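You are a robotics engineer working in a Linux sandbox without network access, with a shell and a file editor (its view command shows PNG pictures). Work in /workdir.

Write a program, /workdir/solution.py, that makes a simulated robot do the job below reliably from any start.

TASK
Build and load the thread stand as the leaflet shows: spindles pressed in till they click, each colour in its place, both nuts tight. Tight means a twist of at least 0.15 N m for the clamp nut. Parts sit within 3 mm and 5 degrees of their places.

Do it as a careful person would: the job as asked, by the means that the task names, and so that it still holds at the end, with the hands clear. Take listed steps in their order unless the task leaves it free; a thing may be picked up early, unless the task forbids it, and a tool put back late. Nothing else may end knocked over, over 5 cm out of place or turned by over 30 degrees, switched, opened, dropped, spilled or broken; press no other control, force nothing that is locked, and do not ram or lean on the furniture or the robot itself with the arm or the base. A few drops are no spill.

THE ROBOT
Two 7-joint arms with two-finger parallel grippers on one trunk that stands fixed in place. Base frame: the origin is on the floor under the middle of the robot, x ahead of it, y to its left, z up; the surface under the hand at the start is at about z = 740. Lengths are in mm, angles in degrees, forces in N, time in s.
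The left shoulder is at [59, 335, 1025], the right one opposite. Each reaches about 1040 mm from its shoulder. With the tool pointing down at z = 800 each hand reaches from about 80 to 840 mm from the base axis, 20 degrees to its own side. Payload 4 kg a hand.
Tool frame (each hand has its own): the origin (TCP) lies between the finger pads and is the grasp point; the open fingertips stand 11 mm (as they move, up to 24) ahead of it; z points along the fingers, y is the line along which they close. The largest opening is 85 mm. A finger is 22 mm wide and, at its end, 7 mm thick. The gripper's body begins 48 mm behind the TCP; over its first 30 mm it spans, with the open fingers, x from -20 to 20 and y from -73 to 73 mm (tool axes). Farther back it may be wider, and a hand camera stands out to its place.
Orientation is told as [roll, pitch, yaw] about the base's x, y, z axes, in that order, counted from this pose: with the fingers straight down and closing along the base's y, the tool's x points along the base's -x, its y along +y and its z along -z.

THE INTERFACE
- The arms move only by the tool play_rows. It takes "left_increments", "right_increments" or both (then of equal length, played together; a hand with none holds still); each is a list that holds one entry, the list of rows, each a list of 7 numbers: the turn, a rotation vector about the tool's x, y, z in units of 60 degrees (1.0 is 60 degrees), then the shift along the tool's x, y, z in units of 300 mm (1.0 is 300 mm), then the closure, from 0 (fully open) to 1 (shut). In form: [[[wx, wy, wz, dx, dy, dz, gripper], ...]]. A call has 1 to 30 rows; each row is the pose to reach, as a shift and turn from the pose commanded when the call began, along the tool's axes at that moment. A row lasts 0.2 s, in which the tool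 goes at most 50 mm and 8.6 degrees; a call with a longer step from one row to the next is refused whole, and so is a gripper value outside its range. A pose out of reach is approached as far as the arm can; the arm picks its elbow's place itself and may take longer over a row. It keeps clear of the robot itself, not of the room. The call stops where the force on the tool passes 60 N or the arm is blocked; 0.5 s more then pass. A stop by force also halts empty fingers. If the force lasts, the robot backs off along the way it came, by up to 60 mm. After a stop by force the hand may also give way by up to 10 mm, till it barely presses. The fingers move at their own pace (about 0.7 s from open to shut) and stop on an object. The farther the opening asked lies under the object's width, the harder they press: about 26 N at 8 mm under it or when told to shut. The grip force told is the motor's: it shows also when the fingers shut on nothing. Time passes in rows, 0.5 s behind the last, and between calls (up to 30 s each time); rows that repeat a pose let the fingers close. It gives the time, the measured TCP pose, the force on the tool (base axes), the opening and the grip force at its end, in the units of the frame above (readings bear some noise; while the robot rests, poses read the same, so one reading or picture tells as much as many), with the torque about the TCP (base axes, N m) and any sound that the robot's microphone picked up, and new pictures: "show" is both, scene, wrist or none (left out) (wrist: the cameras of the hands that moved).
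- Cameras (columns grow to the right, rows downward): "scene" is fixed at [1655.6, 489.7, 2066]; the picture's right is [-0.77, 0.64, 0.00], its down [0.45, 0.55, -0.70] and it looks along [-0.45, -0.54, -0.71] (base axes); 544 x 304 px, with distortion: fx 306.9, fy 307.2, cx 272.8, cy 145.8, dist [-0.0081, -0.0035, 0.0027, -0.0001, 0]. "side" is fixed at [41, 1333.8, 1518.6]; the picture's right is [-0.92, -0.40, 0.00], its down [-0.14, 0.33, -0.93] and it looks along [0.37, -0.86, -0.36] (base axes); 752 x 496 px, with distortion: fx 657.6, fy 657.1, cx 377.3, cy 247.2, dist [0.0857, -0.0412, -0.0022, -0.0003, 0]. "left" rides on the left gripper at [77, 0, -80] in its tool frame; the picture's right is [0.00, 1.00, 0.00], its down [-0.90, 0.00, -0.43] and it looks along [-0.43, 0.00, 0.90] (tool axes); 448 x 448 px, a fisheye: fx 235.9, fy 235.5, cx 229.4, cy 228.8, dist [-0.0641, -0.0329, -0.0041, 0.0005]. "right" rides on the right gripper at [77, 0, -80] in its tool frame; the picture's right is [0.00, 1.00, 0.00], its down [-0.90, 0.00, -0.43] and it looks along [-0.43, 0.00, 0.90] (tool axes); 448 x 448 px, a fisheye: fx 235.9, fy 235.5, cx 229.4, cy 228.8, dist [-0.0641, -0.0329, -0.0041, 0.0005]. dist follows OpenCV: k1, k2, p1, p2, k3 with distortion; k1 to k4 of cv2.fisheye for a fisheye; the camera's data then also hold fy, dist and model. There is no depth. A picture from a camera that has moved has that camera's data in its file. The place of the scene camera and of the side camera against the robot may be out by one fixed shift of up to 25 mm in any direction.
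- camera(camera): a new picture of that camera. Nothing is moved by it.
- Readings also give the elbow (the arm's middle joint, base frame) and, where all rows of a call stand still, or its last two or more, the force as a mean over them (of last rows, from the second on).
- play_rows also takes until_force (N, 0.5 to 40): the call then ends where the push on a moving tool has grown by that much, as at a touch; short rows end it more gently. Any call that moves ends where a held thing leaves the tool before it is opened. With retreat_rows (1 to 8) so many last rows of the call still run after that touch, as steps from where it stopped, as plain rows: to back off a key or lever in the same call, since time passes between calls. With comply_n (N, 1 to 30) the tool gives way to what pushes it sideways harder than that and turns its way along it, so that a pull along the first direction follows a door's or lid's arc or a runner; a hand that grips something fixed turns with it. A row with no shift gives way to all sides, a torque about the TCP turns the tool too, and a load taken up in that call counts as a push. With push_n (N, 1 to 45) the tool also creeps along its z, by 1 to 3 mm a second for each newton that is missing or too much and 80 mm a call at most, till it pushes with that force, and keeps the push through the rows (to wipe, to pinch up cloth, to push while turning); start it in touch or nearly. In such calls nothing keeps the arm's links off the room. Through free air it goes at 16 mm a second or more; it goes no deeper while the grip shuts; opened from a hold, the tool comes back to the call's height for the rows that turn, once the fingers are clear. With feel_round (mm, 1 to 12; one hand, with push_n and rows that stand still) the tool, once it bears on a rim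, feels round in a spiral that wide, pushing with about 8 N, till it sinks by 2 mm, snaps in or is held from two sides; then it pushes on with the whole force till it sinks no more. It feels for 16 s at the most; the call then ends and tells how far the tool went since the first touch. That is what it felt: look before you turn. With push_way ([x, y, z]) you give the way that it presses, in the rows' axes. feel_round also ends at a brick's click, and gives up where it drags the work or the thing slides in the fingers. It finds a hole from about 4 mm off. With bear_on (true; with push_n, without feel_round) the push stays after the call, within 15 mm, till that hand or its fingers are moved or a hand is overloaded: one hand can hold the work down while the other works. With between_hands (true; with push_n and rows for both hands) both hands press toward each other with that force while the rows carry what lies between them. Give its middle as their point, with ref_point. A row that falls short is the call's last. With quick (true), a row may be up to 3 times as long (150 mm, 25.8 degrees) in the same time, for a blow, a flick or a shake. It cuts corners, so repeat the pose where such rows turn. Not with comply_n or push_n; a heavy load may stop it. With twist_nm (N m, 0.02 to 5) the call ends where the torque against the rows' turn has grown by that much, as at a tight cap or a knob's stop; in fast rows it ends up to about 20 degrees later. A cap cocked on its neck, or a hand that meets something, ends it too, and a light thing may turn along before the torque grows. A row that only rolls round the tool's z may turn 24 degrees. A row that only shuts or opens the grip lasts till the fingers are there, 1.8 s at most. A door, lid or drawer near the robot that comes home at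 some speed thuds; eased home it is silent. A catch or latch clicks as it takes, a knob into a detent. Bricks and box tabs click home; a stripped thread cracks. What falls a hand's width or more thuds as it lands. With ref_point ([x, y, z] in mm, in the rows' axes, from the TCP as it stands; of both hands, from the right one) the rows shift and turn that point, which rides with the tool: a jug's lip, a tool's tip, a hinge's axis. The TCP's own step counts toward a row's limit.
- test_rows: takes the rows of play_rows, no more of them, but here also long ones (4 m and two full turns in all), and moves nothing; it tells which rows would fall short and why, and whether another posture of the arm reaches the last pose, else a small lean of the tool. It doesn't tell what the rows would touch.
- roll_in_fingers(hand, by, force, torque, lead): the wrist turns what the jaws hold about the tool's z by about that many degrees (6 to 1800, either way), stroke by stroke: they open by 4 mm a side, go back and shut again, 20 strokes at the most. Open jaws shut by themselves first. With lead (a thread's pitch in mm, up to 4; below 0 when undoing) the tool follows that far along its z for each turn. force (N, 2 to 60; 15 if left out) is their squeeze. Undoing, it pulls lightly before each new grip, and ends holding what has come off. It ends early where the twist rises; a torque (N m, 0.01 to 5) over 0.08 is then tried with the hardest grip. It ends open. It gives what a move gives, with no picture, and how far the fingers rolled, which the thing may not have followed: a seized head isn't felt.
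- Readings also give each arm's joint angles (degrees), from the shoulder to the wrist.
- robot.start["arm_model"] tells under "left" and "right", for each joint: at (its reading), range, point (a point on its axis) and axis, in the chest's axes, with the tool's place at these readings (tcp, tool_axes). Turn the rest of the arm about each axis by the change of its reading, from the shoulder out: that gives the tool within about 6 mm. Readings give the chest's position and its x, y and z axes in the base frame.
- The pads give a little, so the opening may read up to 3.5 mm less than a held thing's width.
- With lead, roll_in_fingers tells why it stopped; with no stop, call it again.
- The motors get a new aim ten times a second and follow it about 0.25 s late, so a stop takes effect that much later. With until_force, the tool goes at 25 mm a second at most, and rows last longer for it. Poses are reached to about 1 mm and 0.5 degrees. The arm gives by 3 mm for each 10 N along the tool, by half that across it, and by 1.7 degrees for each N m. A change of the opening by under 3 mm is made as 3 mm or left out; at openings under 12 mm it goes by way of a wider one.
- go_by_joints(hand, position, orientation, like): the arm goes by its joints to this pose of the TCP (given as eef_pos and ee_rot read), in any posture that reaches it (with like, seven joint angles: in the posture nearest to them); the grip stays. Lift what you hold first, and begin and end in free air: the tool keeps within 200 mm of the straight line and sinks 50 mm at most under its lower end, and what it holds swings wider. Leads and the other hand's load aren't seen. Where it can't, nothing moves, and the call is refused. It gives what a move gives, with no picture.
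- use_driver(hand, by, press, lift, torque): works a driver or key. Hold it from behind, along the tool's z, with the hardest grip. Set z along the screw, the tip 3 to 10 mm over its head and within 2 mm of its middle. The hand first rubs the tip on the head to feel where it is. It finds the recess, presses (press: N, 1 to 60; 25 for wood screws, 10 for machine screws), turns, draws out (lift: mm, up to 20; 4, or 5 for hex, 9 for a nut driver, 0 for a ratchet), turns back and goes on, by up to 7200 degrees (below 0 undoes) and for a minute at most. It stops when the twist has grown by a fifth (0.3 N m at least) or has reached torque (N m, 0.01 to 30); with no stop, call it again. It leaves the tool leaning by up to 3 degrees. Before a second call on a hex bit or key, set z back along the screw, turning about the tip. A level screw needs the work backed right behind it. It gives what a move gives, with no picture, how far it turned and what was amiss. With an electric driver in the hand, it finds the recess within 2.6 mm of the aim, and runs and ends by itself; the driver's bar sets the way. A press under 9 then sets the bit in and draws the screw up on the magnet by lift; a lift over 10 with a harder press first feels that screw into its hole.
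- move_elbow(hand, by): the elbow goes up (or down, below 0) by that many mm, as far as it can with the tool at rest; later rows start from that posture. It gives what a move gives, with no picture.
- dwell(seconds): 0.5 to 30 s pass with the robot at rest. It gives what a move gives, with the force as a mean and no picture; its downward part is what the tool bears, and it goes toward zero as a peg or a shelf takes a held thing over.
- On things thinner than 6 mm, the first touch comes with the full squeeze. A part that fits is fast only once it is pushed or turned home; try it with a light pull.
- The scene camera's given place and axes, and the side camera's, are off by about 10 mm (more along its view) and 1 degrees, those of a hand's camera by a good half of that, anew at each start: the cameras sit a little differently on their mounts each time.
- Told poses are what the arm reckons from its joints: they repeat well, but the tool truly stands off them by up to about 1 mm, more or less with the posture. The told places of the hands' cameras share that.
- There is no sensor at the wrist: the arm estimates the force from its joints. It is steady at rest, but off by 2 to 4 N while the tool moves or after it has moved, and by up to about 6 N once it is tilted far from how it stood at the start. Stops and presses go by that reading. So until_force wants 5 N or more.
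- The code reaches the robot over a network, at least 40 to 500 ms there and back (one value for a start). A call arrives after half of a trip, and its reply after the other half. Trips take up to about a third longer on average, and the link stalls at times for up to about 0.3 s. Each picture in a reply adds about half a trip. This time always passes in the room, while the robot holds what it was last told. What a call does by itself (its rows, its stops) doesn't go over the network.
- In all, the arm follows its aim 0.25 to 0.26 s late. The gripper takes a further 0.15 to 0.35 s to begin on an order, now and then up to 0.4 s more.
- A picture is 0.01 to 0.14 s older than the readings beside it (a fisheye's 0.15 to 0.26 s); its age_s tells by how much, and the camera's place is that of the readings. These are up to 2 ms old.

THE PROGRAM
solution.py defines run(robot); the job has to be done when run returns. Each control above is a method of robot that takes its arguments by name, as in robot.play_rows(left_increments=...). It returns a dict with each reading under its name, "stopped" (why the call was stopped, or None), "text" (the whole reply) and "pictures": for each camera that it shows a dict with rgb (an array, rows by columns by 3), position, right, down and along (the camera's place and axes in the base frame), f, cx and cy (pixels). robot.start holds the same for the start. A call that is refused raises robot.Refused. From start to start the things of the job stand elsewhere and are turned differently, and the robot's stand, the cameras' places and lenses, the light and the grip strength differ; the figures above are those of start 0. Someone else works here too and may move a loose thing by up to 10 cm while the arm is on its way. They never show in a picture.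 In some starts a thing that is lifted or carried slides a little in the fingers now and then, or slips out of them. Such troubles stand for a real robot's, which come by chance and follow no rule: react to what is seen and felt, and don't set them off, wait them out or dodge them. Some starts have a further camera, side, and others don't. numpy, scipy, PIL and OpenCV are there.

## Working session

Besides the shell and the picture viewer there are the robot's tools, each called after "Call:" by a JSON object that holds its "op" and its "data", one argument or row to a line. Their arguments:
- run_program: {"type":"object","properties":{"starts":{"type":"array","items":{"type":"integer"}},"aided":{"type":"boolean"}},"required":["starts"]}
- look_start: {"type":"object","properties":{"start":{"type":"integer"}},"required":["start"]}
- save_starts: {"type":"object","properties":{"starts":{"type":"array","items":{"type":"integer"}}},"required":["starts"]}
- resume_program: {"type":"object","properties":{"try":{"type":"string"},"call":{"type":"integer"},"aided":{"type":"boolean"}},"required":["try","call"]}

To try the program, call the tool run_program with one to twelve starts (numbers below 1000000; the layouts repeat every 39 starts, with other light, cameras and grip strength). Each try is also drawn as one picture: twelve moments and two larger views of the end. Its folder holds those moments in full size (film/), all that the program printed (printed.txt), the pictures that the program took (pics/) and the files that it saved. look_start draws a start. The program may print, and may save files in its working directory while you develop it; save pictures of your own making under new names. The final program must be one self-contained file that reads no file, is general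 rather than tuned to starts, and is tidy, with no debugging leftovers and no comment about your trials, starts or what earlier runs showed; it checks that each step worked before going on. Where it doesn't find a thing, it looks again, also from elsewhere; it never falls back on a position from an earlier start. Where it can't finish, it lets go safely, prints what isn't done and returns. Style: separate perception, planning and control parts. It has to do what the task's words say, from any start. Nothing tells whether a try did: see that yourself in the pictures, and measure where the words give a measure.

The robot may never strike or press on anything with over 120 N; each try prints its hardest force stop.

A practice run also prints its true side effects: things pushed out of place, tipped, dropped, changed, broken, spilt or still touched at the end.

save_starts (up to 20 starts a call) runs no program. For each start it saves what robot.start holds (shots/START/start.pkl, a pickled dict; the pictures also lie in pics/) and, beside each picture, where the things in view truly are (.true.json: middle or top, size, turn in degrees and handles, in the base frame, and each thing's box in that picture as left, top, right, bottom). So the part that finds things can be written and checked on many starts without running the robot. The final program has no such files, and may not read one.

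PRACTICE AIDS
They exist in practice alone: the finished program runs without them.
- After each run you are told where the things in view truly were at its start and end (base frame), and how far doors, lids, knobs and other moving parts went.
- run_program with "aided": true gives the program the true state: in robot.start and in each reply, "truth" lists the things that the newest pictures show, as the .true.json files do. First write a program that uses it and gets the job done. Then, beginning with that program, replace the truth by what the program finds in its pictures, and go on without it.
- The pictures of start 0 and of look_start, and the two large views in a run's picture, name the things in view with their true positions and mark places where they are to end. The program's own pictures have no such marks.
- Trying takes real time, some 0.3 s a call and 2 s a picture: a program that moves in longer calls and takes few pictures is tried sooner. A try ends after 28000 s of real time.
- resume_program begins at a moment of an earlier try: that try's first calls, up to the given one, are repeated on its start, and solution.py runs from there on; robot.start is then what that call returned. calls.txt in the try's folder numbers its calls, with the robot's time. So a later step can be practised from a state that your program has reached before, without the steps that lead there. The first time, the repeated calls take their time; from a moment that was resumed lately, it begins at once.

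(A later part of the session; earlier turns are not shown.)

```bash
cd /workdir && cat src/c_sight.py
```

```text
# ======================================================================================
# Perception
# ======================================================================================

FAINT, DOUBTFUL, LIKELY, SURE = 0.33, 0.45, 0.62, 0.8
SHAPE_ERROR, VIEW_ERROR = 0.9, 0.6


class View:
    """A picture from a hand's fisheye camera, with the camera's place and what the hand hides."""
    FIELD, SHRINK, ONE = 208, 4, np.float32(8192)

    def __init__(self, picture, hand, tool, gap, mount, bench):
        axes = np.transpose([picture[name] for name in ("right", "down", "along")])
        self.told = pose_of(picture["position"], Rotation.from_matrix(axes).as_matrix())
        self.focus = np.array([picture["f"], picture["fy"]])
        self.centre = np.array([picture["cx"], picture["cy"]])
        self.distortion = np.r_[picture["dist"][::-1], 1.0]
        self.rgb = np.ascontiguousarray(picture["rgb"])
        self.fingers = [solid.moved(tool) for solid in finger_ends(gap) + finger_links(gap) + [PALM]]
        self.hand, self.tool, self.bench = hand, tool, bench
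        self.remount(mount)

    def remount(self, mount):
        """Corrects the camera's told place by how it truly sits on the hand."""
        self.pose = nudged(self.told, mount)
        self.eye = self.pose[:3, 3]

    def project(self, points):
        local = (points - self.eye) @ self.pose[:3, :3]
        radius = np.sqrt(local[..., 0] ** 2 + local[..., 1] ** 2) + 1e-9
        angle = np.minimum(np.arctan2(radius, local[..., 2]), 1.25)
        scale = angle * np.polyval(self.distortion, angle ** 2) / radius
        return local[..., :2] * scale[..., None] * self.focus + self.centre

    @staticmethod
    def sample(image, pixels):
        flat = pixels.reshape(-1, pixels.shape[-2], 2).astype(np.float32)
        return cv2.remap(image, flat, None, cv2.INTER_LINEAR).reshape(pixels.shape[:-1] + image.shape[2:])

    def colours(self, pixels):
        return self.sample(self.image, pixels) / self.ONE

    def is_usable(self, pixels):
        return self.sample(self.usable, pixels) > 230

    def shows(self, point):
        return norm(point - self.eye) < 480 and self.is_usable(self.project(point[None]))[0]

    @cached_property
    def usable(self):
        """255 where a pixel is within the lens's circle and not on the hand."""
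        rows, columns = self.rgb.shape[:2]
        pixels = (grid(np.arange(rows // self.SHRINK), np.arange(columns // self.SHRINK))[:, ::-1] + 0.5) * self.SHRINK
        offsets, angles = (pixels - self.centre) / self.focus, np.linspace(0, 1.25, 60)
        angle = np.interp(norm(offsets), angles * np.polyval(self.distortion, angles ** 2), angles)
        rays = np.c_[unit(offsets) * np.sin(angle)[:, None], np.cos(angle)] @ self.pose[:3, :3].T
        free = (norm(pixels - self.centre) < self.FIELD) & ~hidden(self.fingers, self.eye, self.eye + 300 * rays, 2.5)
        return cv2.resize(np.uint8(255 * free).reshape(rows // self.SHRINK, -1), (columns, rows))

    @cached_property
    def image(self):
        """The picture with the grey of the mat as ONE."""
        image = cv2.GaussianBlur(self.rgb.astype(np.float32), (0, 0), 0.7)
        pixels = self.project(self.bench)
        colours = self.sample(image, pixels)[self.is_usable(pixels)]
        greys = colours[(np.ptp(colours, axis=1) < 0.22 * colours.max(1)) & (colours.max(1) > 70)]
        return np.uint16(self.ONE * image / (np.median(greys, axis=0) if len(greys) > 15 else 135))

    @cached_property
    def likeness(self):
        """For each pixel, how well it agrees with each of the looks, and then whether it is usable, up to 255."""
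        image = self.image / self.ONE
        value, shares = image.max(2), (image + 0.02) / (image + 0.02).sum(2, keepdims=True)
        tinted = norm(shares - np.float32(1 / 3))
        looks = [ramp(norm(shares - np.float32(tint)), 0.11, 0.055) * ramp(value, 0.3, 0.5) for tint in TINTS.values()]
        dark = ramp(np.log(value + 0.02), -0.1, -1.1) * ramp(tinted, 0.14, 0.08)
        pale = ramp(value, 0.8, 1.5) * ramp(tinted, 0.08, 0.05)
        return np.uint8(np.dstack([*looks, dark, pale, np.ones_like(value)]) * self.usable[..., None])

    @cached_property
    def edges(self):
        """For each pixel the strength of its edge, times the cosine and the sine of twice its direction."""
        strength, way = edges_in(self.image.transpose(1, 0, 2) / self.ONE, 0.012, 0.05)
        doubled = ndimage.gaussian_filter(strength * way ** 2, 1.2).T * (self.usable > 230)
        return np.int16(self.ONE * np.dstack([doubled.real, doubled.imag]))

    def agreement(self, points, along):
        """How well each point lies on an edge that runs along a direction, from -1 to 1."""
        pixels = self.project(points)
        x, y = np.moveaxis(unit(self.project(points + along) - pixels), -1, 0)
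        edges = self.sample(self.edges, pixels) / self.ONE
        return edges[..., 0] * (y ** 2 - x ** 2) - edges[..., 1] * 2 * x * y


def edges_in(image, faint, clear):
    """The strength of the edge at each pixel, and the way in which it gets brighter as a complex number."""
    image = cv2.GaussianBlur(np.log(image + 0.1), (0, 0), 0.6)
    slopes = np.gradient(image, axis=0) + 1j * np.gradient(image, axis=1)
    steepest = np.take_along_axis(slopes, np.abs(slopes).argmax(2)[..., None], 2)[..., 0]
    return ramp(np.abs(steepest), faint, clear), steepest / (np.abs(steepest) + 1e-9)


def outline(kind, eye, spacing):
    """Points on a kind's contour and on its openings as seen from an eye in its own frame.

    Returns the points, the way outward at each, and which of them lie on an opening.
    """
    lens = inverse(axis_pose(eye, kind.middle - eye))

    def flat(points):
        local = apply(lens, points)
        return local[:, :2] / local[:, 2:]

    def facing(flats):
        return [solid for solid in flats if dot(unit(eye - solid.pose[:3, 3]), solid.pose[:3, 2]) > 0.35]

    loops = [solid.vertices() for solid in kind.solids + facing(kind.faces) + facing(kind.openings)]
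    loops = [loop[cv2.convexHull(flat(loop).astype(np.float32), returnPoints=False)[:, 0]] for loop in loops]
    parts, walls = [], []
    for index, loop in enumerate(loops):
        sides = np.roll(loop, -1, axis=0) - loop
        ends = np.cumsum(norm(sides))
        walls.append(unit(cross(sides, loop - eye)))
        marks = spread(0, ends[-1], min(spacing, ends[-1] / (12 if index < len(kind.solids) else 20)))[1:] - 0.5
        side = np.searchsorted(ends, marks)
        points = loop[side] + sides[side] - unit(sides[side]) * (ends[side] - marks)[:, None]
        parts.append((points, walls[-1][side], np.full(len(side), index)))
    points, outward, indices = (np.concatenate(values) for values in zip(*parts))
    beside = points + 0.8 * outward - eye
    shown = np.all([(beside @ wall.T).max(1) > 0 for wall in walls[:len(kind.solids)]], axis=0)
    shown |= indices >= len(kind.solids)
    return points[shown], outward[shown], indices[shown] >= len(kind.solids + facing(kind.faces))


@lru_cache(maxsize=None)
def round_outline(kind, slant):
    """The outline of a round kind, seen at a slant to its axis from the side of its x."""
    return outline(kind, kind.middle + 300 * direction(0, slant), 5.0)


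def outline_in(view, thing):
    """The outline of a thing as a view has it, in the robot's frame."""
    spacing = max(norm(view.eye - thing.middle) / 110, thing.kind.size / 45)
    points, outward, is_opening = outline(thing.kind, apply(inverse(thing.pose), view.eye), spacing)
    return apply(thing.pose, points), outward @ thing.pose[:3, :3].T, is_opening


def edge_misses(view, thing, reach, blockers):
    """How far the picture's edges lie from a thing's outline, looking within reach.

    This is counted in pixels or, from close by, in steps of the size to which the shapes are known.
    Returns the outline's points, how each moves in the picture, the misses and the edges' strengths.
    """
    points, outward, is_opening = outline_in(view, thing)
    pixels = view.project(points)
    normals = unit(view.project(points + outward) - pixels)
    grain = np.maximum(SHAPE_ERROR * view.focus[0] / norm(points - view.eye), 1)[:, None]
    slopes = np.stack([dot(view.project(points + axis) - pixels, normals) for axis in np.eye(3)], axis=1) / grain
    offsets = np.arange(-reach - 1.0, reach + 1.1, 0.5)
    colours = view.colours(pixels[:, None] + offsets[:, None] * (grain * normals)[:, None])
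    changes = colours[:, 2:] - colours[:, :-2]
    dark_inside = is_opening | (thing.kind.look == "dark")
    rise = np.where(dark_inside[:, None], changes.mean(2), norm(changes) / np.sqrt(3))
    peaks = (rise[:, 1:-1] >= rise[:, :-2]) & (rise[:, 1:-1] > rise[:, 2:])
    nearness = np.exp(-0.7 * (offsets[2:-2] / reach) ** 2)
    best = np.argmax(peaks * np.tanh(rise[:, 1:-1] / (0.05 * reach)) * nearness, axis=1)
    before, top, after = (rise[np.arange(len(best)), best + k] for k in range(3))
    misses = offsets[2:-2][best] + 0.25 * (before - after) / np.minimum(before - 2 * top + after, -1e-6)
    strengths = ramp(top, 0.012, 0.05) * peaks[np.arange(len(best)), best]
    seen = view.is_usable(pixels + 2 * normals) & ~hidden(blockers, view.eye, points + outward, grow=-1.0)
    return points[seen], slopes[seen], np.where(strengths > 0, misses, reach)[seen], strengths[seen]


def fitted(thing, views, slack, blockers=(), frame=None, reaches=(6, 4, 3, 2, 2)):
    """The thing moved so that its outline lies on the edges in the views.

    slack tells how far it may be expected to shift and to turn, along the axes of the frame. The outline
    may also swell a little, and each view but the first may have the thing a little elsewhere.
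    """
    frame = pose_of(thing.middle) if frame is None else frame
    stiffness = np.diag(1 / np.r_[slack, 0.5, 0.01, 0.01, 0.01, [VIEW_ERROR] * 3 * (len(views) - 1)] ** 2)
    change, start, kind = np.zeros(len(stiffness)), inverse(frame) @ thing.pose, thing.kind
    in_front = [near_line(blockers, view.eye, thing.middle, kind.size / 2) for view in views]
    for reach in reaches:
        found = [edge_misses(view, Thing(kind, shifted(nudged(frame, change) @ start, offset)), reach, solids)
                 for view, offset, solids in zip(views, change[7:].reshape(-1, 3), in_front)]
        points, slopes, misses, strengths = (np.concatenate(values) for values in zip(*found))
        slopes, arms = slopes @ frame[:3, :3], apply(inverse(frame), points) - change[:3]
        by_view = block_diag(*(values[1] for values in found))
        rows = np.c_[slopes, np.radians(cross(arms, slopes)), np.ones(len(points)), by_view]
        misses, step = misses - change[6], np.zeros(len(change))
        for _ in range(4):
            weights = strengths / (1 + ((misses - rows @ step) / (0.3 * reach)) ** 2) ** 2
            weighted = rows.T * weights / 2
            step = np.linalg.solve(weighted @ rows + stiffness, weighted @ misses - stiffness @ change)
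        change += step
    borne = strengths * ramp(np.abs(misses - rows @ step), 1.3, 0.5)
    return Thing(kind, nudged(frame, change) @ start, borne.sum() / max(len(borne), 25 * len(views[:3])), views)


def level_shifts(reach):
    return grid(spread(-reach, reach, 2.5), spread(-reach, reach, 2.5), (0,))


def best_shift(thing, views, shifts):
    """The thing at whichever of the shifts lays its outline best on the edges in the views."""
    scores = np.zeros(len(shifts))
    for view in views:
        points, outward, _ = outline_in(view, thing)
        scores += view.agreement(points + shifts[:, None], cross(outward, unit(points - view.eye))).mean(1) / len(views)
    return Thing(thing.kind, shifted(thing.pose, shifts[scores.argmax()]), scores.max(), views)


def resting(kind, tilt, azimuth, level=0.0):
    """The pose in which a kind rests on a level with its middle over the origin."""
    pose = turn(UP, azimuth) @ turn(Y, tilt)
    lowest = apply(pose, kind.vertices)[:, 2].min() if tilt else 0.0
    return shifted(pose, (level - lowest) * UP - apply(pose, kind.middle) * (1, 1, 0))


def edge_field(view, lens, size, scale):
    """The view's edges on a square that faces it, as complex numbers along the way it gets brighter."""
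    side = (np.arange(size) - size // 2) * scale
    pixels = view.project(apply(lens, grid(side, side, (0,))).reshape(size, size, 3))
    strength, way = edges_in(view.colours(pixels), 0.015, 0.07)
    return strength * view.is_usable(pixels), way


def guesses(kind, views, places, levels, count=4):
    """The few stances, at any of the places and levels, whose outlines lie best on the views' edges."""
    size, scale = 128, 1.4
    spin = np.clip(700 / kind.size, 10, 22)
    stances = [resting(kind, tilt, azimuth) for tilt in kind.tilts + kind.propped
               for azimuth in (spread(0, 180 if tilt == 90 else 360, spin)[1:] if tilt % 180 else [0])]
    shifts = np.vstack([places + level * UP for level in np.unique(2 * np.round(levels / 2))])
    centre, scores = shifts.mean(0), np.zeros((len(stances), len(shifts)))
    for view in views:
        lens = axis_pose(centre + 15 * UP, view.eye - centre)
        strength, way = edge_field(view, lens, size, scale)
        signed, unsigned = (np.complex64(ndimage.gaussian_filter(strength * way ** k, 0.8)).ravel() for k in (1, 2))
        offsets = np.round((shifts - centre) @ lens[:3, :2] / scale).astype(int) @ (size, 1)
        for stance, score in zip(stances, scores):
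            sight = lens[:3, 2] @ stance[:3, :3]
            pose = shifted(stance, centre) @ turn(UP, angle_about(UP, X, sight))
            points, outward, is_opening = round_outline(kind, 3 * round(angle_between(sight, UP) / 3))
            cells = np.round(apply(inverse(lens) @ pose, points)[:, :2] / scale).astype(int) + size // 2
            cells = cells @ (size, 1) + offsets[:, None]
            normals = (outward @ pose[:3, :3].T @ lens[:3, :2] @ (1, -1j)).astype(np.complex64)
            share = 0.6 * (is_opening | (kind.look == "dark")).astype(np.float32)
            agreement = (dot(share * normals, signed.take(cells, mode="clip"))
                         + dot((1 - share) * normals ** 2, unsigned.take(cells, mode="clip")))
            score += agreement.real / len(points) / len(views)
    chosen = []
    for index in np.argsort(-scores.max(1)):
        thing = Thing(kind, shifted(stances[index], shifts[scores[index].argmax()]), scores[index].max())
        if len(chosen) < count and all(angle_between(thing.pose[:3, 2], other.pose[:3, 2]) > 15 for other in chosen):
            chosen.append(thing)
    return [thing for thing in chosen if thing.support > max(0.22, 0.7 * chosen[0].support)]


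def settled(thing, views, others):
    """A loose thing fitted to the views. One that is near a stance of rest is set on what lies under it."""
    kind, level = thing.kind, (8, 8, 0.1, 0.005, 0.005, 8)
    if kind.is_long and thing.tilt < 0.3:
        return fitted(thing, views, level, others)
< truncated lines 269-279 >
...g.tilt - tilt) > 12 or ground.max() > ground.min() + 1:
        return thing
    at_rest = fitted(Thing(kind, shifted(pose, rise * UP)), views, level, others)
    return at_rest if kind.reversible and not tilt or at_rest.support > thing.support - 0.12 else thing


def sunk_in(solids, points, depth):
    """The share of the points that lie so deep within one of the solids."""
    near = near_line(solids, points.mean(0), points.mean(0) + UP, norm(np.ptp(points, axis=0)) / 2 - depth + 3)
    return np.mean(np.any([solid.entry(points, UP, grow=-depth) < 0 for solid in near], axis=0))


def thread_look(cone_like, views):
    """The look of what the views show where a cone has its thread. It goes by hue, as bright light pales colours."""
    skin, looks = cone_like.kind.skin, [look for look in THREADS if look in TINTS]
    points = apply(cone_like.pose, skin[(np.abs(skin[:, 2] - 34) < 26) & (norm(skin[:, :2]) > 15)])
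    colours = [view.colours(view.project(points))[view.is_usable(view.project(points))] for view in views]
    colours = np.vstack([*colours, np.ones(3)]) + 0.02
    tinges, tints = colours / colours.sum(1, keepdims=True) - 1 / 3, np.array([TINTS[look] for look in looks]) - 1 / 3
    along, across = tinges @ unit(tints).T, norm(cross(tinges[:, None], unit(tints)))
    scores = np.percentile((along - across) / norm(tints), 75, axis=0)
    return looks[scores.argmax()] if scores.max() > 0.31 else "pale"


def is_plausible(thing, views, others):
    """Whether the thing has the colour of its kind, and neither floats nor is sunk into something else."""
    skin = apply(thing.pose, thing.kind.skin)
    unplugged = skin[thing.kind.skin[:, 2] >= thing.kind.plugged]
    is_double = thing.kind.is_long and sunk_in(others, thing.middle[None], 1.0)
    if is_double or not sunk_in(others, skin, -6.0) or sunk_in(others, unplugged, 2.5) > 0.08:
        return False
    if thing.kind in CONES:
        return thread_look(thing, views) == thing.kind.look
    shares = np.mean([view.sample(view.likeness, view.project(skin)).mean(0) for view in views], axis=0) / 255
    return all(share < 0.15 for look, share in zip(LOOKS, shares) if look in THREADS)


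def is_printed(thing):
    """Whether what looks like a thing is a flat pattern on the mat, which all its views have alike."""
    side = thing.kind.size * spread(-0.4, 0.4, 0.03)
    points = thing.middle * (1, 1, 0) + grid(side, side, (MAT_TOP,))
    patches = [view.colours(view.project(points)).mean(1) for view in thing.views]
    return thing.support < SURE and np.corrcoef(patches).min() > 0.82


def is_shadow(thing, others):
    """Whether what looks like a thing is a band of shadow, which it would fit as well a little to either side."""
    aside = thing.kind.size / 3 * thing.pose[:3, 1] * (1, 1, 0)
    fits = (fitted(Thing(thing.kind, shifted(thing.pose, by)), thing.views, (1, 1, 0.1, 0.05, 0.05, 0.05), others,
                   reaches=(2, 2)) for by in (aside, -aside))
    return thing.support < SURE and min(fit.support for fit in fits) > 0.7 * thing.support


def is_plain(thing):
    """Whether a thing is surely seen and rests as its kind mostly does."""
    usual = (0,) if thing.kind.reversible else thing.kind.tilts
    return thing.support > SURE and min(abs(thing.tilt - tilt) for tilt in usual) < 1 and not thing.kind.is_long


def likeliest(things, views, others):
    """Of several guesses at a thing, the one that fits the views best, or None."""
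    fits = [settled(thing, views, others) for thing in things]
    fits = [thing for thing in fits if thing.support > DOUBTFUL and is_plausible(thing, views, others)]
    return max(fits, key=lambda thing: thing.support + 0.08 * (thing.tilt < 1), default=None)


def surest(things, count=None):
    return sorted(things, key=lambda thing: -thing.support)[:count]


def nearest_views(views, point, count):
    return sorted((view for view in views if view.shows(point)), key=lambda view: norm(view.eye - point))[:count]


class Search:
    """Looks for things within an area by laying the views over each other at various heights."""

    def __init__(self, views, centre, half, step=2.5):
        self.views, self.step = views, step
        shape = np.ceil(2 * np.asarray(half) / step).astype(int) + 1
        self.cells = grid(*map(np.arange, shape), (0,)).reshape(*shape, 3) * step + np.r_[centre[:2] - half, 0]
        self.open = np.ones(shape, bool)
        self._layers = {}

    def layer(self, look, level):
        """A likeness on a level plane, as a mean over the views that gives near ones more weight."""
        level = 2 * self.step * round(level / (2 * self.step))
        if level not in self._layers:
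            points, total = self.cells + level * UP, 0
            for view in self.views:
                weights = np.minimum(300 ** 2 / dot(points - view.eye, points - view.eye), 2).astype(np.float32) ** 2
                total = total + view.sample(view.likeness, view.project(points)) * weights[..., None]
            self._layers[level] = total[..., :-1] / (total[..., -1:] + 12)
        return np.ascontiguousarray(self._layers[level][..., LOOKS.index(look)])

    def rule_out(self, solids):
        """Nothing else is looked for under or over these solids."""
        for solid in solids:
            near = norm(self.cells[..., :2] - solid.pose[:2, 3]) < norm(solid.half) + 6
            self.open[near] &= np.isinf(solid.entry(self.cells[near] + 2000 * UP, -UP, grow=4.0))

    def footprint(self, kind, level):
        """An upright thing on a level, where its footprint stands out best, fitted to the views."""
        half, options = int(kind.size / 2 / self.step) + 6, []
        for azimuth in spread(0, 360 / kind.twins, 150 * self.step / kind.size)[1:]:
            stance, inside = turn(UP, azimuth), np.zeros((2 * half + 1,) * 2, np.uint8)
            for solid in kind.solids:
                corners = apply(stance, solid.vertices())[:, 1::-1] / self.step + half
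                cv2.fillConvexPoly(inside, cv2.convexHull(np.round(16 * corners).astype(np.int32)), 1, shift=4)
            rim = inside - cv2.erode(inside, np.ones((7, 7)))
            around = cv2.dilate(inside, np.ones((7, 7))) - inside
            score = cv2.filter2D(self.layer(kind.look, level), -1, rim / rim.sum() - around / around.sum(),
                                 borderType=cv2.BORDER_CONSTANT)
            options.append((score.max(), shifted(stance, self.cells.reshape(-1, 3)[score.argmax()] + level * UP)))
        thing = Thing(kind, max(options, key=lambda option: option[0])[1])
        return fitted(thing, self.views, (8, 8, 0.5, 0.005, 0.005, 3), reaches=(8, 6, 4, 3, 2, 2))

    def peaks(self, score, count):
        """Up to so many open cells at which a score peaks, the highest first."""
        is_peak = (score == ndimage.maximum_filter(score, 9)) & (score > 0.05) & self.open
        return self.cells[is_peak][np.argsort(-score[is_peak])[:count]]

    def blobs(self, kind, count, ground):
        """The places where a small patch with the kind's look stands out most."""
        def patches(look, height, width):
            layer = self.layer(look, MAT_TOP + height)
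            if raised.any():
                layer = np.where(raised, self.layer(look, BASE_TOP + height), layer)
            disc = cv2.getStructuringElement(cv2.MORPH_ELLIPSE, (2 * int(0.9 * width / self.step) + 1,) * 2)
            return cv2.GaussianBlur(cv2.morphologyEx(layer, cv2.MORPH_TOPHAT, disc), (0, 0), width / 5 / self.step)

        raised = self.open & (ground > BASE_TOP - 3)
        width, height = np.ptp(kind.vertices, axis=0)[[0, 2]]
        score = patches(kind.look, min(width, height) / 2, width)
        for hole in kind.openings[:1]:
            score += 0.7 * patches("dark", height, 2 * hole.half[0])
        return self.peaks(score, count)

    def round_things(self, kind, count, others, ground, hints):
        """Up to so many things of a kind that lie in any way on the ground, at blobs or hints, the surest first."""
        found, was_open = [], self.open.copy()
        for blob in [*self.blobs(kind, count + int(800 / kind.size), ground), *hints]:
            views = nearest_views(self.views, blob + MAT_TOP * UP, 4)
            near = self.open & (norm(self.cells - blob) < 0.3 * kind.size)
            if len(views) < 2 or near.sum() < 9:
                continue
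            thing = likeliest(guesses(kind, views, self.cells[near], ground[near]), views, others)
            if thing and not (is_printed(thing) or is_shadow(thing, others)):
                found.append(thing)
                self.rule_out(thing.solids if thing.support > LIKELY else [])
            if sum(thing.support > SURE for thing in found) == count:
                break
        self.open = was_open
        return surest(found, count)

    def straight_edges(self, view, others):
        """The long straight edges in a view that the other views place off all that is known.

        Each is given by how well those views agree on it, and by its two ends in space.
        """
        low, high = self.cells[0, 0] + MAT_TOP * UP, self.cells[-1, -1]
        x, y = (np.arange(low[axis], high[axis]) for axis in (0, 1))
        red = view.colours(view.project(grid(x, y, (MAT_TOP,)).reshape(len(x), len(y), 3)))[..., 0]
        lines = cv2.createLineSegmentDetector().detect(np.uint8(np.clip(150 + 90 * np.log(red + 0.1), 0, 255)))[0]
        heights = spread(TABLE, min(POST_TOP, view.eye[2] - 60), 3.5)
        shares = (view.eye[2] - grid(heights, heights)[..., None]) / (view.eye[2] - MAT_TOP)
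        for line in [] if lines is None else lines.reshape(-1, 2, 2):
            on_mat = low + np.c_[line[:, ::-1], (0, 0)]
            if norm(line[1] - line[0]) < 30 or view not in nearest_views(self.views, on_mat.mean(0), 3):
                continue
            ends = view.eye + shares * (on_mat - view.eye)
            points, along = np.linspace(ends[:, 0], ends[:, 1], 10, axis=1), unit(ends[:, 1:] - ends[:, :1])
            scores = np.mean([other.agreement(points, along).mean(1)
                              for other in nearest_views(self.views, on_mat.mean(0), 6)], axis=0)
            if sunk_in(others, points[scores.argmax()], -4.0) < 0.5:
                yield scores.max(), *ends[scores.argmax()]

    def lying(self, kind, others):
        """Guesses at a long thing that lies or leans along one of the straight edges."""
        edges = [edge for view in self.views for edge in self.straight_edges(view, others)]
        stance = resting(kind, kind.tilts[-1], 0)
        thickness = apply(stance, kind.vertices)[:, 2].max()
        for _, start, end in sorted(edges, key=lambda edge: -edge[0] * norm(edge[2] - edge[1]) ** 0.3)[:14]:
            leeway = max(kind.size - norm(end - start), 0) / 2 + 12
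            shifts = grid(spread(-leeway, leeway, 3), spread(-12, 12, 2), (-thickness, -thickness / 2))
            views = nearest_views(self.views, (start + end) / 2, 4)
            for way in (end - start, start - end):
                frame = axis_pose((start + end) / 2, way) @ turn(Y, -90)
                yield best_shift(Thing(kind, frame @ stance), views, shifts @ frame[:3, :3].T)

    def standing(self, kind):
        """Guesses at a long thing that stands on the mat, where the views agree most on upright edges."""
        scores = sum(ndimage.maximum_filter(np.mean([view.agreement(self.cells + (MAT_TOP + height) * UP, UP)
                                                     for height in spread(10, kind.size - 30, 20)], axis=0), 7)
                     for view in self.views)
        for spot in self.peaks(cv2.GaussianBlur(scores, (0, 0), 2), 3) + MAT_TOP * UP:
            views = nearest_views(self.views, spot, 4)
            for azimuth in range(0, 90, 18) if views else ():
                yield best_shift(Thing(kind, shifted(turn(UP, azimuth), spot)), views, level_shifts(10))

    def long_things(self, kind, stored, others):
        """A list with the likeliest long thing of a kind, if there is one: in a store, or in any other way."""
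        options = [Thing(kind, pose, 1.0, nearest_views(self.views, pose[:3, 3], 4)) for pose in stored]
        options += surest(self.lying(kind, others), 8) + surest(self.standing(kind) if kind is POST else (), 4)
        fits = [likeliest([thing], thing.views, others) for thing in options if thing.views and thing.support > 0.15]
        return surest(filter(None, fits), 1)


def hold_in(view, kind, hold):
    """The tool's pose in the frame of the thing that it holds, or None if that does not show about where it was."""
    expected = Thing(kind, view.tool @ inverse(hold))
    seen = fitted(expected, [view], (2, 0.6, 2, 0.5, 2.5, 0.5), frame=view.tool @ pose_of(12 * UP))
    return inverse(seen.pose) @ view.tool if seen.support > DOUBTFUL else None


def dark_spot(view, point, radius, reach):
    """Where the dark spot of this radius that lies nearest to a point on a level face shows, or None."""
    side = spread(-reach - 2 * radius, reach + 2 * radius, 0.3)
    points = point + grid(side, side, (0,)).reshape(len(side), len(side), 3)
    pixels = view.project(points)
    green = view.colours(pixels)[..., 1]
    ground = np.median(green)
    labels, count = ndimage.label((green < 0.55 * ground) | ~view.is_usable(pixels))
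    spots = []
    for label in set(range(1, count + 1)) - set(np.r_[labels[[0, -1]].ravel(), labels[:, [0, -1]].ravel()]):
        blob = labels == label
        if 0.5 < blob.sum() * 0.3 ** 2 / (np.pi * radius ** 2) < 1.6:
            weights = ramp(green, 0.75 * ground, 0.45 * ground) * ndimage.binary_dilation(blob, iterations=6)
            spots.append(np.tensordot(weights, points, 2) / weights.sum())
    return view.project(min(spots, key=lambda spot: norm(spot - point))) if spots else None


def calibrate(views, base):
    """From one hand's views of the base's holes: the base's pose, and how the camera sits on the hand.

    Returns None if the holes do not show or do not agree.
    """
    spots = HOLES - 1.1 * UP
    slack = np.array([8, 8, 8, 1, 1, 1, 100, 100, 0.8, 30])

    def unpack(values):
        for view in views:
            view.remount(values[:6])
        return nudged(base, np.r_[values[6:9], 0, 0, values[9]]), values[:6]

    def misses(values):
        pose, _ = unpack(values)
        offsets = [view.project(apply(pose, spot)) - pixel for view, spot, pixel in seen]
        return np.concatenate([*offsets, 0.4 * values / slack])

    values = np.zeros(len(slack))
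    for reach in (22, 8, 4):
        pose, _ = unpack(values)
        seen = [(view, spot, dark_spot(view, apply(pose, spot), 4.0, reach)) for view in views for spot in spots]
        seen = [sighting for sighting in seen if sighting[2] is not None]
        values = least_squares(misses, values, loss="soft_l1", f_scale=0.5, x_scale=slack).x
    return unpack(values) if len(seen) >= 18 and np.median(np.abs(misses(values))) < 0.5 else None
```

```bash
cd /workdir && export OMP_NUM_THREADS=1 && cat P.py | head -80; grep -n "bench" src/*.py; ls runs | wc -l; ls runs/*/dev.pkl | wc -l; ls shots | wc -l
```

```text
# offline access to the program's parts
import sys,time
from common import *
exec(''.join(open('/workdir/src/'+f).read() for f in ('a_geometry.py','b_hand.py','b_kit.py','c_sight.py','c_scene.py','d_motion.py','d_grasp.py')))
np.set_printoptions(precision=2,suppress=True,linewidth=200)
def views_of(s):
    d=data(s); bench=d['C']+grid(np.arange(-200,121,20),np.arange(-400,401,20),(-18,))
    V=[]
    for sh in d['shots']:
        v=View(sh['pic'],sh['hand'],sh['tool'],sh['gap'],np.zeros(6),bench); v.tag=sh['tag']; v.side=sh['hand']; V.append(v)
    return d,V
def draw(view,things,centre=None,r=40,size=240,txt=None):
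    c=view.project(things[0].middle if centre is None else centre); k=size/(2*r)
    M=np.array([[k,0,size/2-k*c[0]],[0,k,size/2-k*c[1]]]); im=cv2.warpAffine(view.rgb,M,(size,size),flags=cv2.INTER_CUBIC)
    for t in things:
        p,_,_=outline(t.kind,apply(inverse(t.pose),view.eye),3.0)
        for u in (view.project(apply(t.pose,p))-c)*k+size/2: cv2.circle(im,(int(round(u[0])),int(round(u[1]))),1,(0,255,0),-1)
    return label(im,txt) if txt is not None else im
def calibrated(s):
    d,V=views_of(s); f=f'/workdir/tmp/cal{s}.pkl'
    try: M=pickle.load(open(f,'rb'))
    except OSError:
        M={h:calibrate([v for v in V if v.side==h],pose_of(d['C'])) for h in HANDS}; pickle.dump(M,open(f,'wb'))
    for v in V: v.remount(M[v.side][1])
    return d,V,M
KINDS={k.name:k for k in [*CONES,SPINDLE,NUT,BOBBIN,POST,BAR,BASE]}
def dev(path):
    if isinstance(path,int): path=sorted(glob.glob(f'/workdir/runs/*_start{path}'))[-1]
    D=pickle.load(open(path+'/dev.pkl','rb')); D['path']=path; return D
def scene_of(e):
    sc=Scene(); sc.base,sc.bases,sc.mounts=e['base'],e['bases'],e['mounts']; mk=lambda L:[Thing(KINDS[a],p,s) for a,p,s in L]
    sc.loose=mk(e['loose']); sc.built=mk(e['built']); return sc
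def view_of(D,n,sc):
    v=D['views'][n]; p=dict(v['pic']); p['rgb']=cv2.imdecode(p['png'],1); w=sc.view(p,v['hand'],v['tool'],v['gap']); w.n=n; w.truth=v['truth']; return w
def models_of(s): st=load(s%39); return [ArmModel(st,h) for h in HANDS]
NAMES={'spindle':'cone spindle','bobbin':'spare bobbin','nut':'clamp nut','guide bar':'thread guide bar','post':'square post'}
def true_of(thing,truth):
    n=NAMES.get(thing.kind.name,thing.kind.name.replace('cone','mini cone')); T=[t for t in truth or [] if t['name']==n]
    return min(T,key=lambda t:norm(thing.middle-t['centre'])) if T else None
def err(thing,truth):
    t=true_of(thing,truth)
    return 'no truth' if t is None else '%s tilt %s/%.0f'%((np.array(t['centre'])-thing.middle).round(1).tolist(),t['tilt'],thing.tilt)
src/c_scene.py:17:        bench = middle * (1, 1, 0) + grid(spread(-200, 120, 20), spread(-400, 400, 20), (MAT_TOP,))
src/c_scene.py:18:        return View(picture, hand, tool, gap, self.mounts[hand], bench)
src/c_sight.py:15:    def __init__(self, picture, hand, tool, gap, mount, bench):
src/c_sight.py:23:        self.hand, self.tool, self.bench = hand, tool, bench
src/c_sight.py:67:        pixels = self.project(self.bench)
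122
86
39
```

```bash
cd /workdir && cat src/c_scene.py src/f_arm.py
```

```text
class Scene:
    """What is known of the table: the base with its fixtures, the loose parts and those that are built in."""
    TABLE_TOP = box((-200, 1400), (-1000, 1000), (TABLE - 40, TABLE))
    WORKPLACE, WORKPLACE_HALF = np.array([550.0, 0.0, MAT_TOP]), (400, 700)

    def __init__(self):
        self.mounts = {hand: np.zeros(6) for hand in HANDS}
        self.base, self.bases = None, {}
        self.loose, self.built = [], []
        self.doubtful = []      # sightings to make do with if no better ones turn up
        self.missed = []        # things that were not to be had where they seemed to be

    def view(self, picture, hand, tool, gap):
        middle = self.WORKPLACE if self.base is None else self.base[:3, 3]
        bench = middle * (1, 1, 0) + grid(spread(-200, 120, 20), spread(-400, 400, 20), (MAT_TOP,))
        return View(picture, hand, tool, gap, self.mounts[hand], bench)

    def placed(self, fixtures):
        return [] if self.base is None else [solid.moved(self.base) for solid in fixtures]

    def solids(self, *without):
        things = [thing for thing in self.built + self.loose if thing not in without]
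        return [self.TABLE_TOP, *self.placed(FIXTURES), *(solid for thing in things for solid in thing.solids)]

    def candidates(self, kind):
        return [thing for thing in self.loose if thing.kind is kind]

    def lacking(self, kind):
        """How many things of a kind are not accounted for."""
        return sum(step.kind is kind for step in STEPS) - sum(thing.kind is kind for thing in self.loose + self.built)

    def lose(self, thing):
        self.loose.remove(thing)
        self.missed.append(thing)

    def doubt(self, thing):
        self.loose.remove(thing)
        self.doubtful.append(thing)

    def make_do(self):
        """Takes the surest of the doubtful sightings for what is still lacking."""
        for thing in surest(self.doubtful):
            is_known = any(map(thing.is_at, self.loose)) or sunk_in(self.solids(), thing.middle[None], -3.0)
            if self.lacking(thing.kind) and not is_known:
                self.loose.append(thing)
        self.doubtful = []

    def is_on_base(self, thing):
        return (np.abs(apply(inverse(self.base), thing.middle)[:2]) < (85, 150)).all()

    def _base_in(self, views):
        """The base's pose by its outline, and which way round it stands by its orange seat, or None."""
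        base = Search(views, self.WORKPLACE, self.WORKPLACE_HALF, step=5.0).footprint(BASE, BASE_TOP)
        poses = base.pose @ BASE.symmetries
        orange = [max(np.mean(view.colours(view.project(apply(pose, SEAT + 12 * circle(12)))) @ (1, 0, -1))
                      for view in views) for pose in poses]
        return poses[np.argmax(orange)] if base.support > 0.3 and np.ptp(orange) > 0.12 else None

    def _rebase(self, base):
        """Takes a new pose of the base; all that is on its mat goes along."""
        for thing in self.loose + self.built:
            thing.pose, thing.views = base @ inverse(self.base) @ thing.pose, []
        self.base = base

    def find_base(self, views):
        """Finds the base roughly. Returns whether it did. The long parts are looked for first in their stores."""
        self.base = self._base_in(views)
        if self.base is not None:
            self.loose = [Thing(kind, self.base @ pose) for kind, pose in STORES]
        return self.base is not None

    def calibrate(self, hand, views):
        """Finds how a hand's camera is mounted and where that hand has the base. Returns whether it did."""
        result = calibrate([view for view in views if view.hand == hand], self.base)
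        if result:
            self.bases[hand], self.mounts[hand] = result
            self._rebase(blend(self.bases[hand], self.base, 0.5 * (len(self.bases) - 1)))
        return bool(result)

    def follow_base(self, views):
        """Notes from one hand's views if the mat has been moved."""
        base, before = self._base_in(views), self.bases[views[0].hand]
        if base is not None and norm(apply(base, SOCKETS) - apply(before, SOCKETS)).max() > 2.5:
            motion = base @ inverse(before)
            self.bases = {hand: motion @ pose for hand, pose in self.bases.items()}
            self._rebase(motion @ self.base)

    def find_parts(self, views, kinds, centre, half, shunned=()):
        """Looks within an area, outside the shunned solids, for what is lacking of these kinds. Returns that."""
        search, known = Search(views, centre, half), len(self.loose)
        search.rule_out([*shunned, *self.placed([HOLDER, *LEAFLET])])
        for thing in self.loose + self.built:
            search.rule_out(thing.solids if thing.middle[2] < LOOSE_TOP + 20 else [])
        floors = [self.TABLE_TOP, *self.placed([MAT, RACK, BASE.solids[0]])]
        ground = height_under(floors, search.cells + POST_TOP * UP)
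        for kind in filter(self.lacking, kinds):
            stored = [self.base @ pose for other, pose in STORES if other is kind]
            hints = [thing.middle * (1, 1, 0) for thing in self.doubtful + self.missed if thing.kind is kind][-6:]
            found = (search.long_things(kind, stored, self.solids()) if kind.is_long
                     else search.round_things(kind, self.lacking(kind), self.solids(), ground, hints))
            for thing in found:
                thing.support -= 0.1 * min(sum(map(thing.is_at, self.missed)), 2)
                self.loose.append(thing)
                search.rule_out(thing.solids if thing.support > LIKELY else [])
        return self.loose[known:]

    def recheck(self, thing, view):
        """Fits a loose thing to a fresh view as well. Returns whether that bears it out."""
        others, views = self.solids(thing), [view, *thing.views[:3]]
        options = [settled(thing, views, others)]
        if options[0].support < SURE and not thing.kind.is_long:
            places = thing.middle * (1, 1, 0) + level_shifts(15)
            options += guesses(thing.kind, views, places, height_under(others, places[::6] + thing.middle[2] * UP))
        seen = likeliest(options, views, others)
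        if seen and fitted(seen, [view], np.full(6, 0.3), others, reaches=(2,)).support > min(FAINT, seen.support / 2):
            thing.pose, thing.support, thing.views = seen.pose, seen.support, views
        return view in thing.views

    def shows_in_place(self, thing, views):
        """Whether the views show a part where it is meant to be."""
        seen = fitted(thing, views, (1.5, 1.5, 1.5, 1, 1, 1), self.solids(thing))
        return seen.support > DOUBTFUL and norm(seen.middle - thing.middle) < 3.5


# ======================================================================================
# Control
# ======================================================================================

class Setback(Exception):
    """A step did not go as planned; the job looks again and goes on from what it finds."""


class Arm:
    """One arm of the robot: its readings, its commanded pose and its elementary moves."""
    ROWS, TOUCH, SEEK_FORCE, SEEK_WIDTH = 30, 10.0, 12.0, 7.0

    def __init__(self, robot, hand):
        self.robot, self.hand = robot, hand
        self.model = ArmModel(robot.start, hand)
        self.reply = robot.start
        self.pose = self.measured
        self.opening = FULL_GAP
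        self.clicked = False

    def reading(self, name):
        return np.array(self.reply[f"{self.hand}_{name}"], float)

    @property
    def measured(self):
        rotation = Rotation.from_euler("xyz", self.reading("ee_rot"), degrees=True).as_matrix()
        return pose_of(self.reading("eef_pos"), rotation @ TOOL_DOWN)

    @property
    def joints(self):
        return self.reading("joint angles")

    @property
    def gap(self):
        return float(self.reading("finger_gap"))

    @property
    def is_loaded(self):
        return self.opening == 0 and self.gap > 1.5

    @property
    def is_borne(self):
        """Whether something pushes the tool up."""
        return self.reading("wrist_force")[2] > 4.5

    def holds(self, width):
        return self.is_loaded and abs(self.gap - width) < 3.5

    def check_load(self):
        if not self.is_loaded:
            raise Setback("it has slipped out of the fingers")

    def miss(self, pose):
        return norm((self.measured - pose)[:3, 3])

    def _row(self, pose):
        step = inverse(self.pose) @ pose
        closure = np.clip(1 - self.opening / FULL_GAP, 0, 1)
        return np.r_[turn_vector(step) / 60, step[:3, 3] / 300, closure].tolist()

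    def _call(self, control, **arguments):
        try:
            self.reply = getattr(self.robot, control)(**arguments)
        except self.robot.Refused as refusal:
            raise Setback(f"the robot refused a move: {refusal}") from refusal
        self.clicked |= bool(re.search(r"heard:.*(snap|click)", self.reply["text"]))

    def play(self, steps, **options):
        """Goes through the steps. Returns whether it came to their end."""
        while steps:
            part, steps = steps[:self.ROWS], steps[self.ROWS:]
            self._call("play_rows", **{f"{self.hand}_increments": [[self._row(pose) for pose in part]]}, **options)
            if self.reply["stopped"] or "push_n" in options or "out of reach" in self.reply["text"]:
                self.pose = self.measured
                return False
            self.pose = part[-1]
            if not options and norm(self.reading("wrist_force")) < 7:
                self.pose = blend(self.pose, self.measured, 1.0 if self.miss(self.pose) > 2 else 0.3)
        return True

    def follow(self, steps):
        """Goes through the steps, or raises a setback. An arm that falls short lifts its elbow."""
        if not self.play(steps):
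            self._check_stop()
            self._call("move_elbow", hand=self.hand, by=400)
            raise Setback(f"the {self.hand} hand does not reach there")

    def _check_stop(self):
        why = self.reply["stopped"]
        if why:
            self.play([self.pose] * 3)      # fingers that have lost their load shut meanwhile
            raise Setback(why.split(";")[0])

    def move(self, *poses, pace=25.0):
        """Goes straight from pose to pose, at most pace mm in a row."""
        self.follow(in_steps([self.pose, *poses], pace))

    def set_gap(self, opening):
        if opening != self.opening:
            self.opening = opening
            self.play([self.pose])

    def feel_toward(self, pose, force=TOUCH, pace=4.0):
        """Goes slowly toward a pose till it meets that force, and rests there without pressing."""
        if self.play(in_steps([self.pose, pose], pace), until_force=force) and self.miss(pose) > 1.5:
            self.play([shifted(pose, (self.measured - pose)[:3, 3])])

    def feel_round(self):
        """Feels in a spiral for the hole or the pin under what the fingers hold, and rests there without pressing."""
        down = -UP @ self.pose[:3, :3]
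        self.play([self.pose] * 6, push_n=self.SEEK_FORCE, push_way=down.tolist(), feel_round=self.SEEK_WIDTH)
        if not self.reply["stopped"]:
            self.feel_toward(shifted(self.pose, -10 * UP), force=5.0, pace=1.5)

    def roll(self, by, **options):
        """Turns what the fingers hold, stroke by stroke. Returns how far they rolled."""
        self._call("roll_in_fingers", hand=self.hand, by=by, **options)
        self.pose, self.opening = self.measured, self.gap
        return sum(map(float, re.findall(r"fingers rolled: *-?(\d+)", self.reply["text"])))

    def travel(self, goal, shape, terrain, then=()):
        """Goes over the terrain to the goal and comes to rest there, if need be by way of an easy pose."""
        if not self._go(goal, shape, terrain, then):
            easy = in_free_air(self.model, self.model.upright(480, 200, 950), shape, terrain)
            if not (self._go(easy, shape, terrain) and self._go(goal, shape, terrain, then)):
                raise Setback(f"the {self.hand} arm finds no way there")

    def _go(self, goal, shape, terrain, then=()):
        """Returns whether there was a way to the goal."""
        steps = (route(self.model, self.joints, self.pose, goal, shape, terrain, then)
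                 or self._change_posture(goal, shape, terrain, then))
        if steps:
            self.follow(steps + [goal] * 2)
        return bool(steps)

    def _change_posture(self, goal, shape, terrain, then):
        """Swings the elbow, in free air, to where the way to the goal is open. Returns that way, or None."""
        free = in_free_air(self.model, self.pose, shape, terrain)
        for swivel in self.model.SWIVELS:
            joints, cost = self.model.solve(free[None], swivels=[swivel])
            if np.isfinite(cost[0]) and route(self.model, joints[0], free, goal, shape, terrain, then):
                self.move(free)
                self._take_posture(self.model.settle(joints[0], free))
                steps = route(self.model, self.joints, self.pose, goal, shape, terrain, then)
                if steps:
                    return steps
        return None

    def _take_posture(self, joints):
        """Goes to other joints that leave the tool where it is. If that is refused, the elbow goes to their height."""
        angles = Rotation.from_matrix(self.pose[:3, :3] @ TOOL_DOWN).as_euler("xyz", degrees=True)
        try:
            self._call("go_by_joints", hand=self.hand, position=self.pose[:3, 3].tolist(),
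                       orientation=angles.tolist(), like=joints.tolist())
        except Setback:
            self._call("move_elbow", hand=self.hand, by=self.model.forward(joints)[1][3, 2] - self.reading("elbow")[2])
        self.pose = self.measured
        self._check_stop()
```

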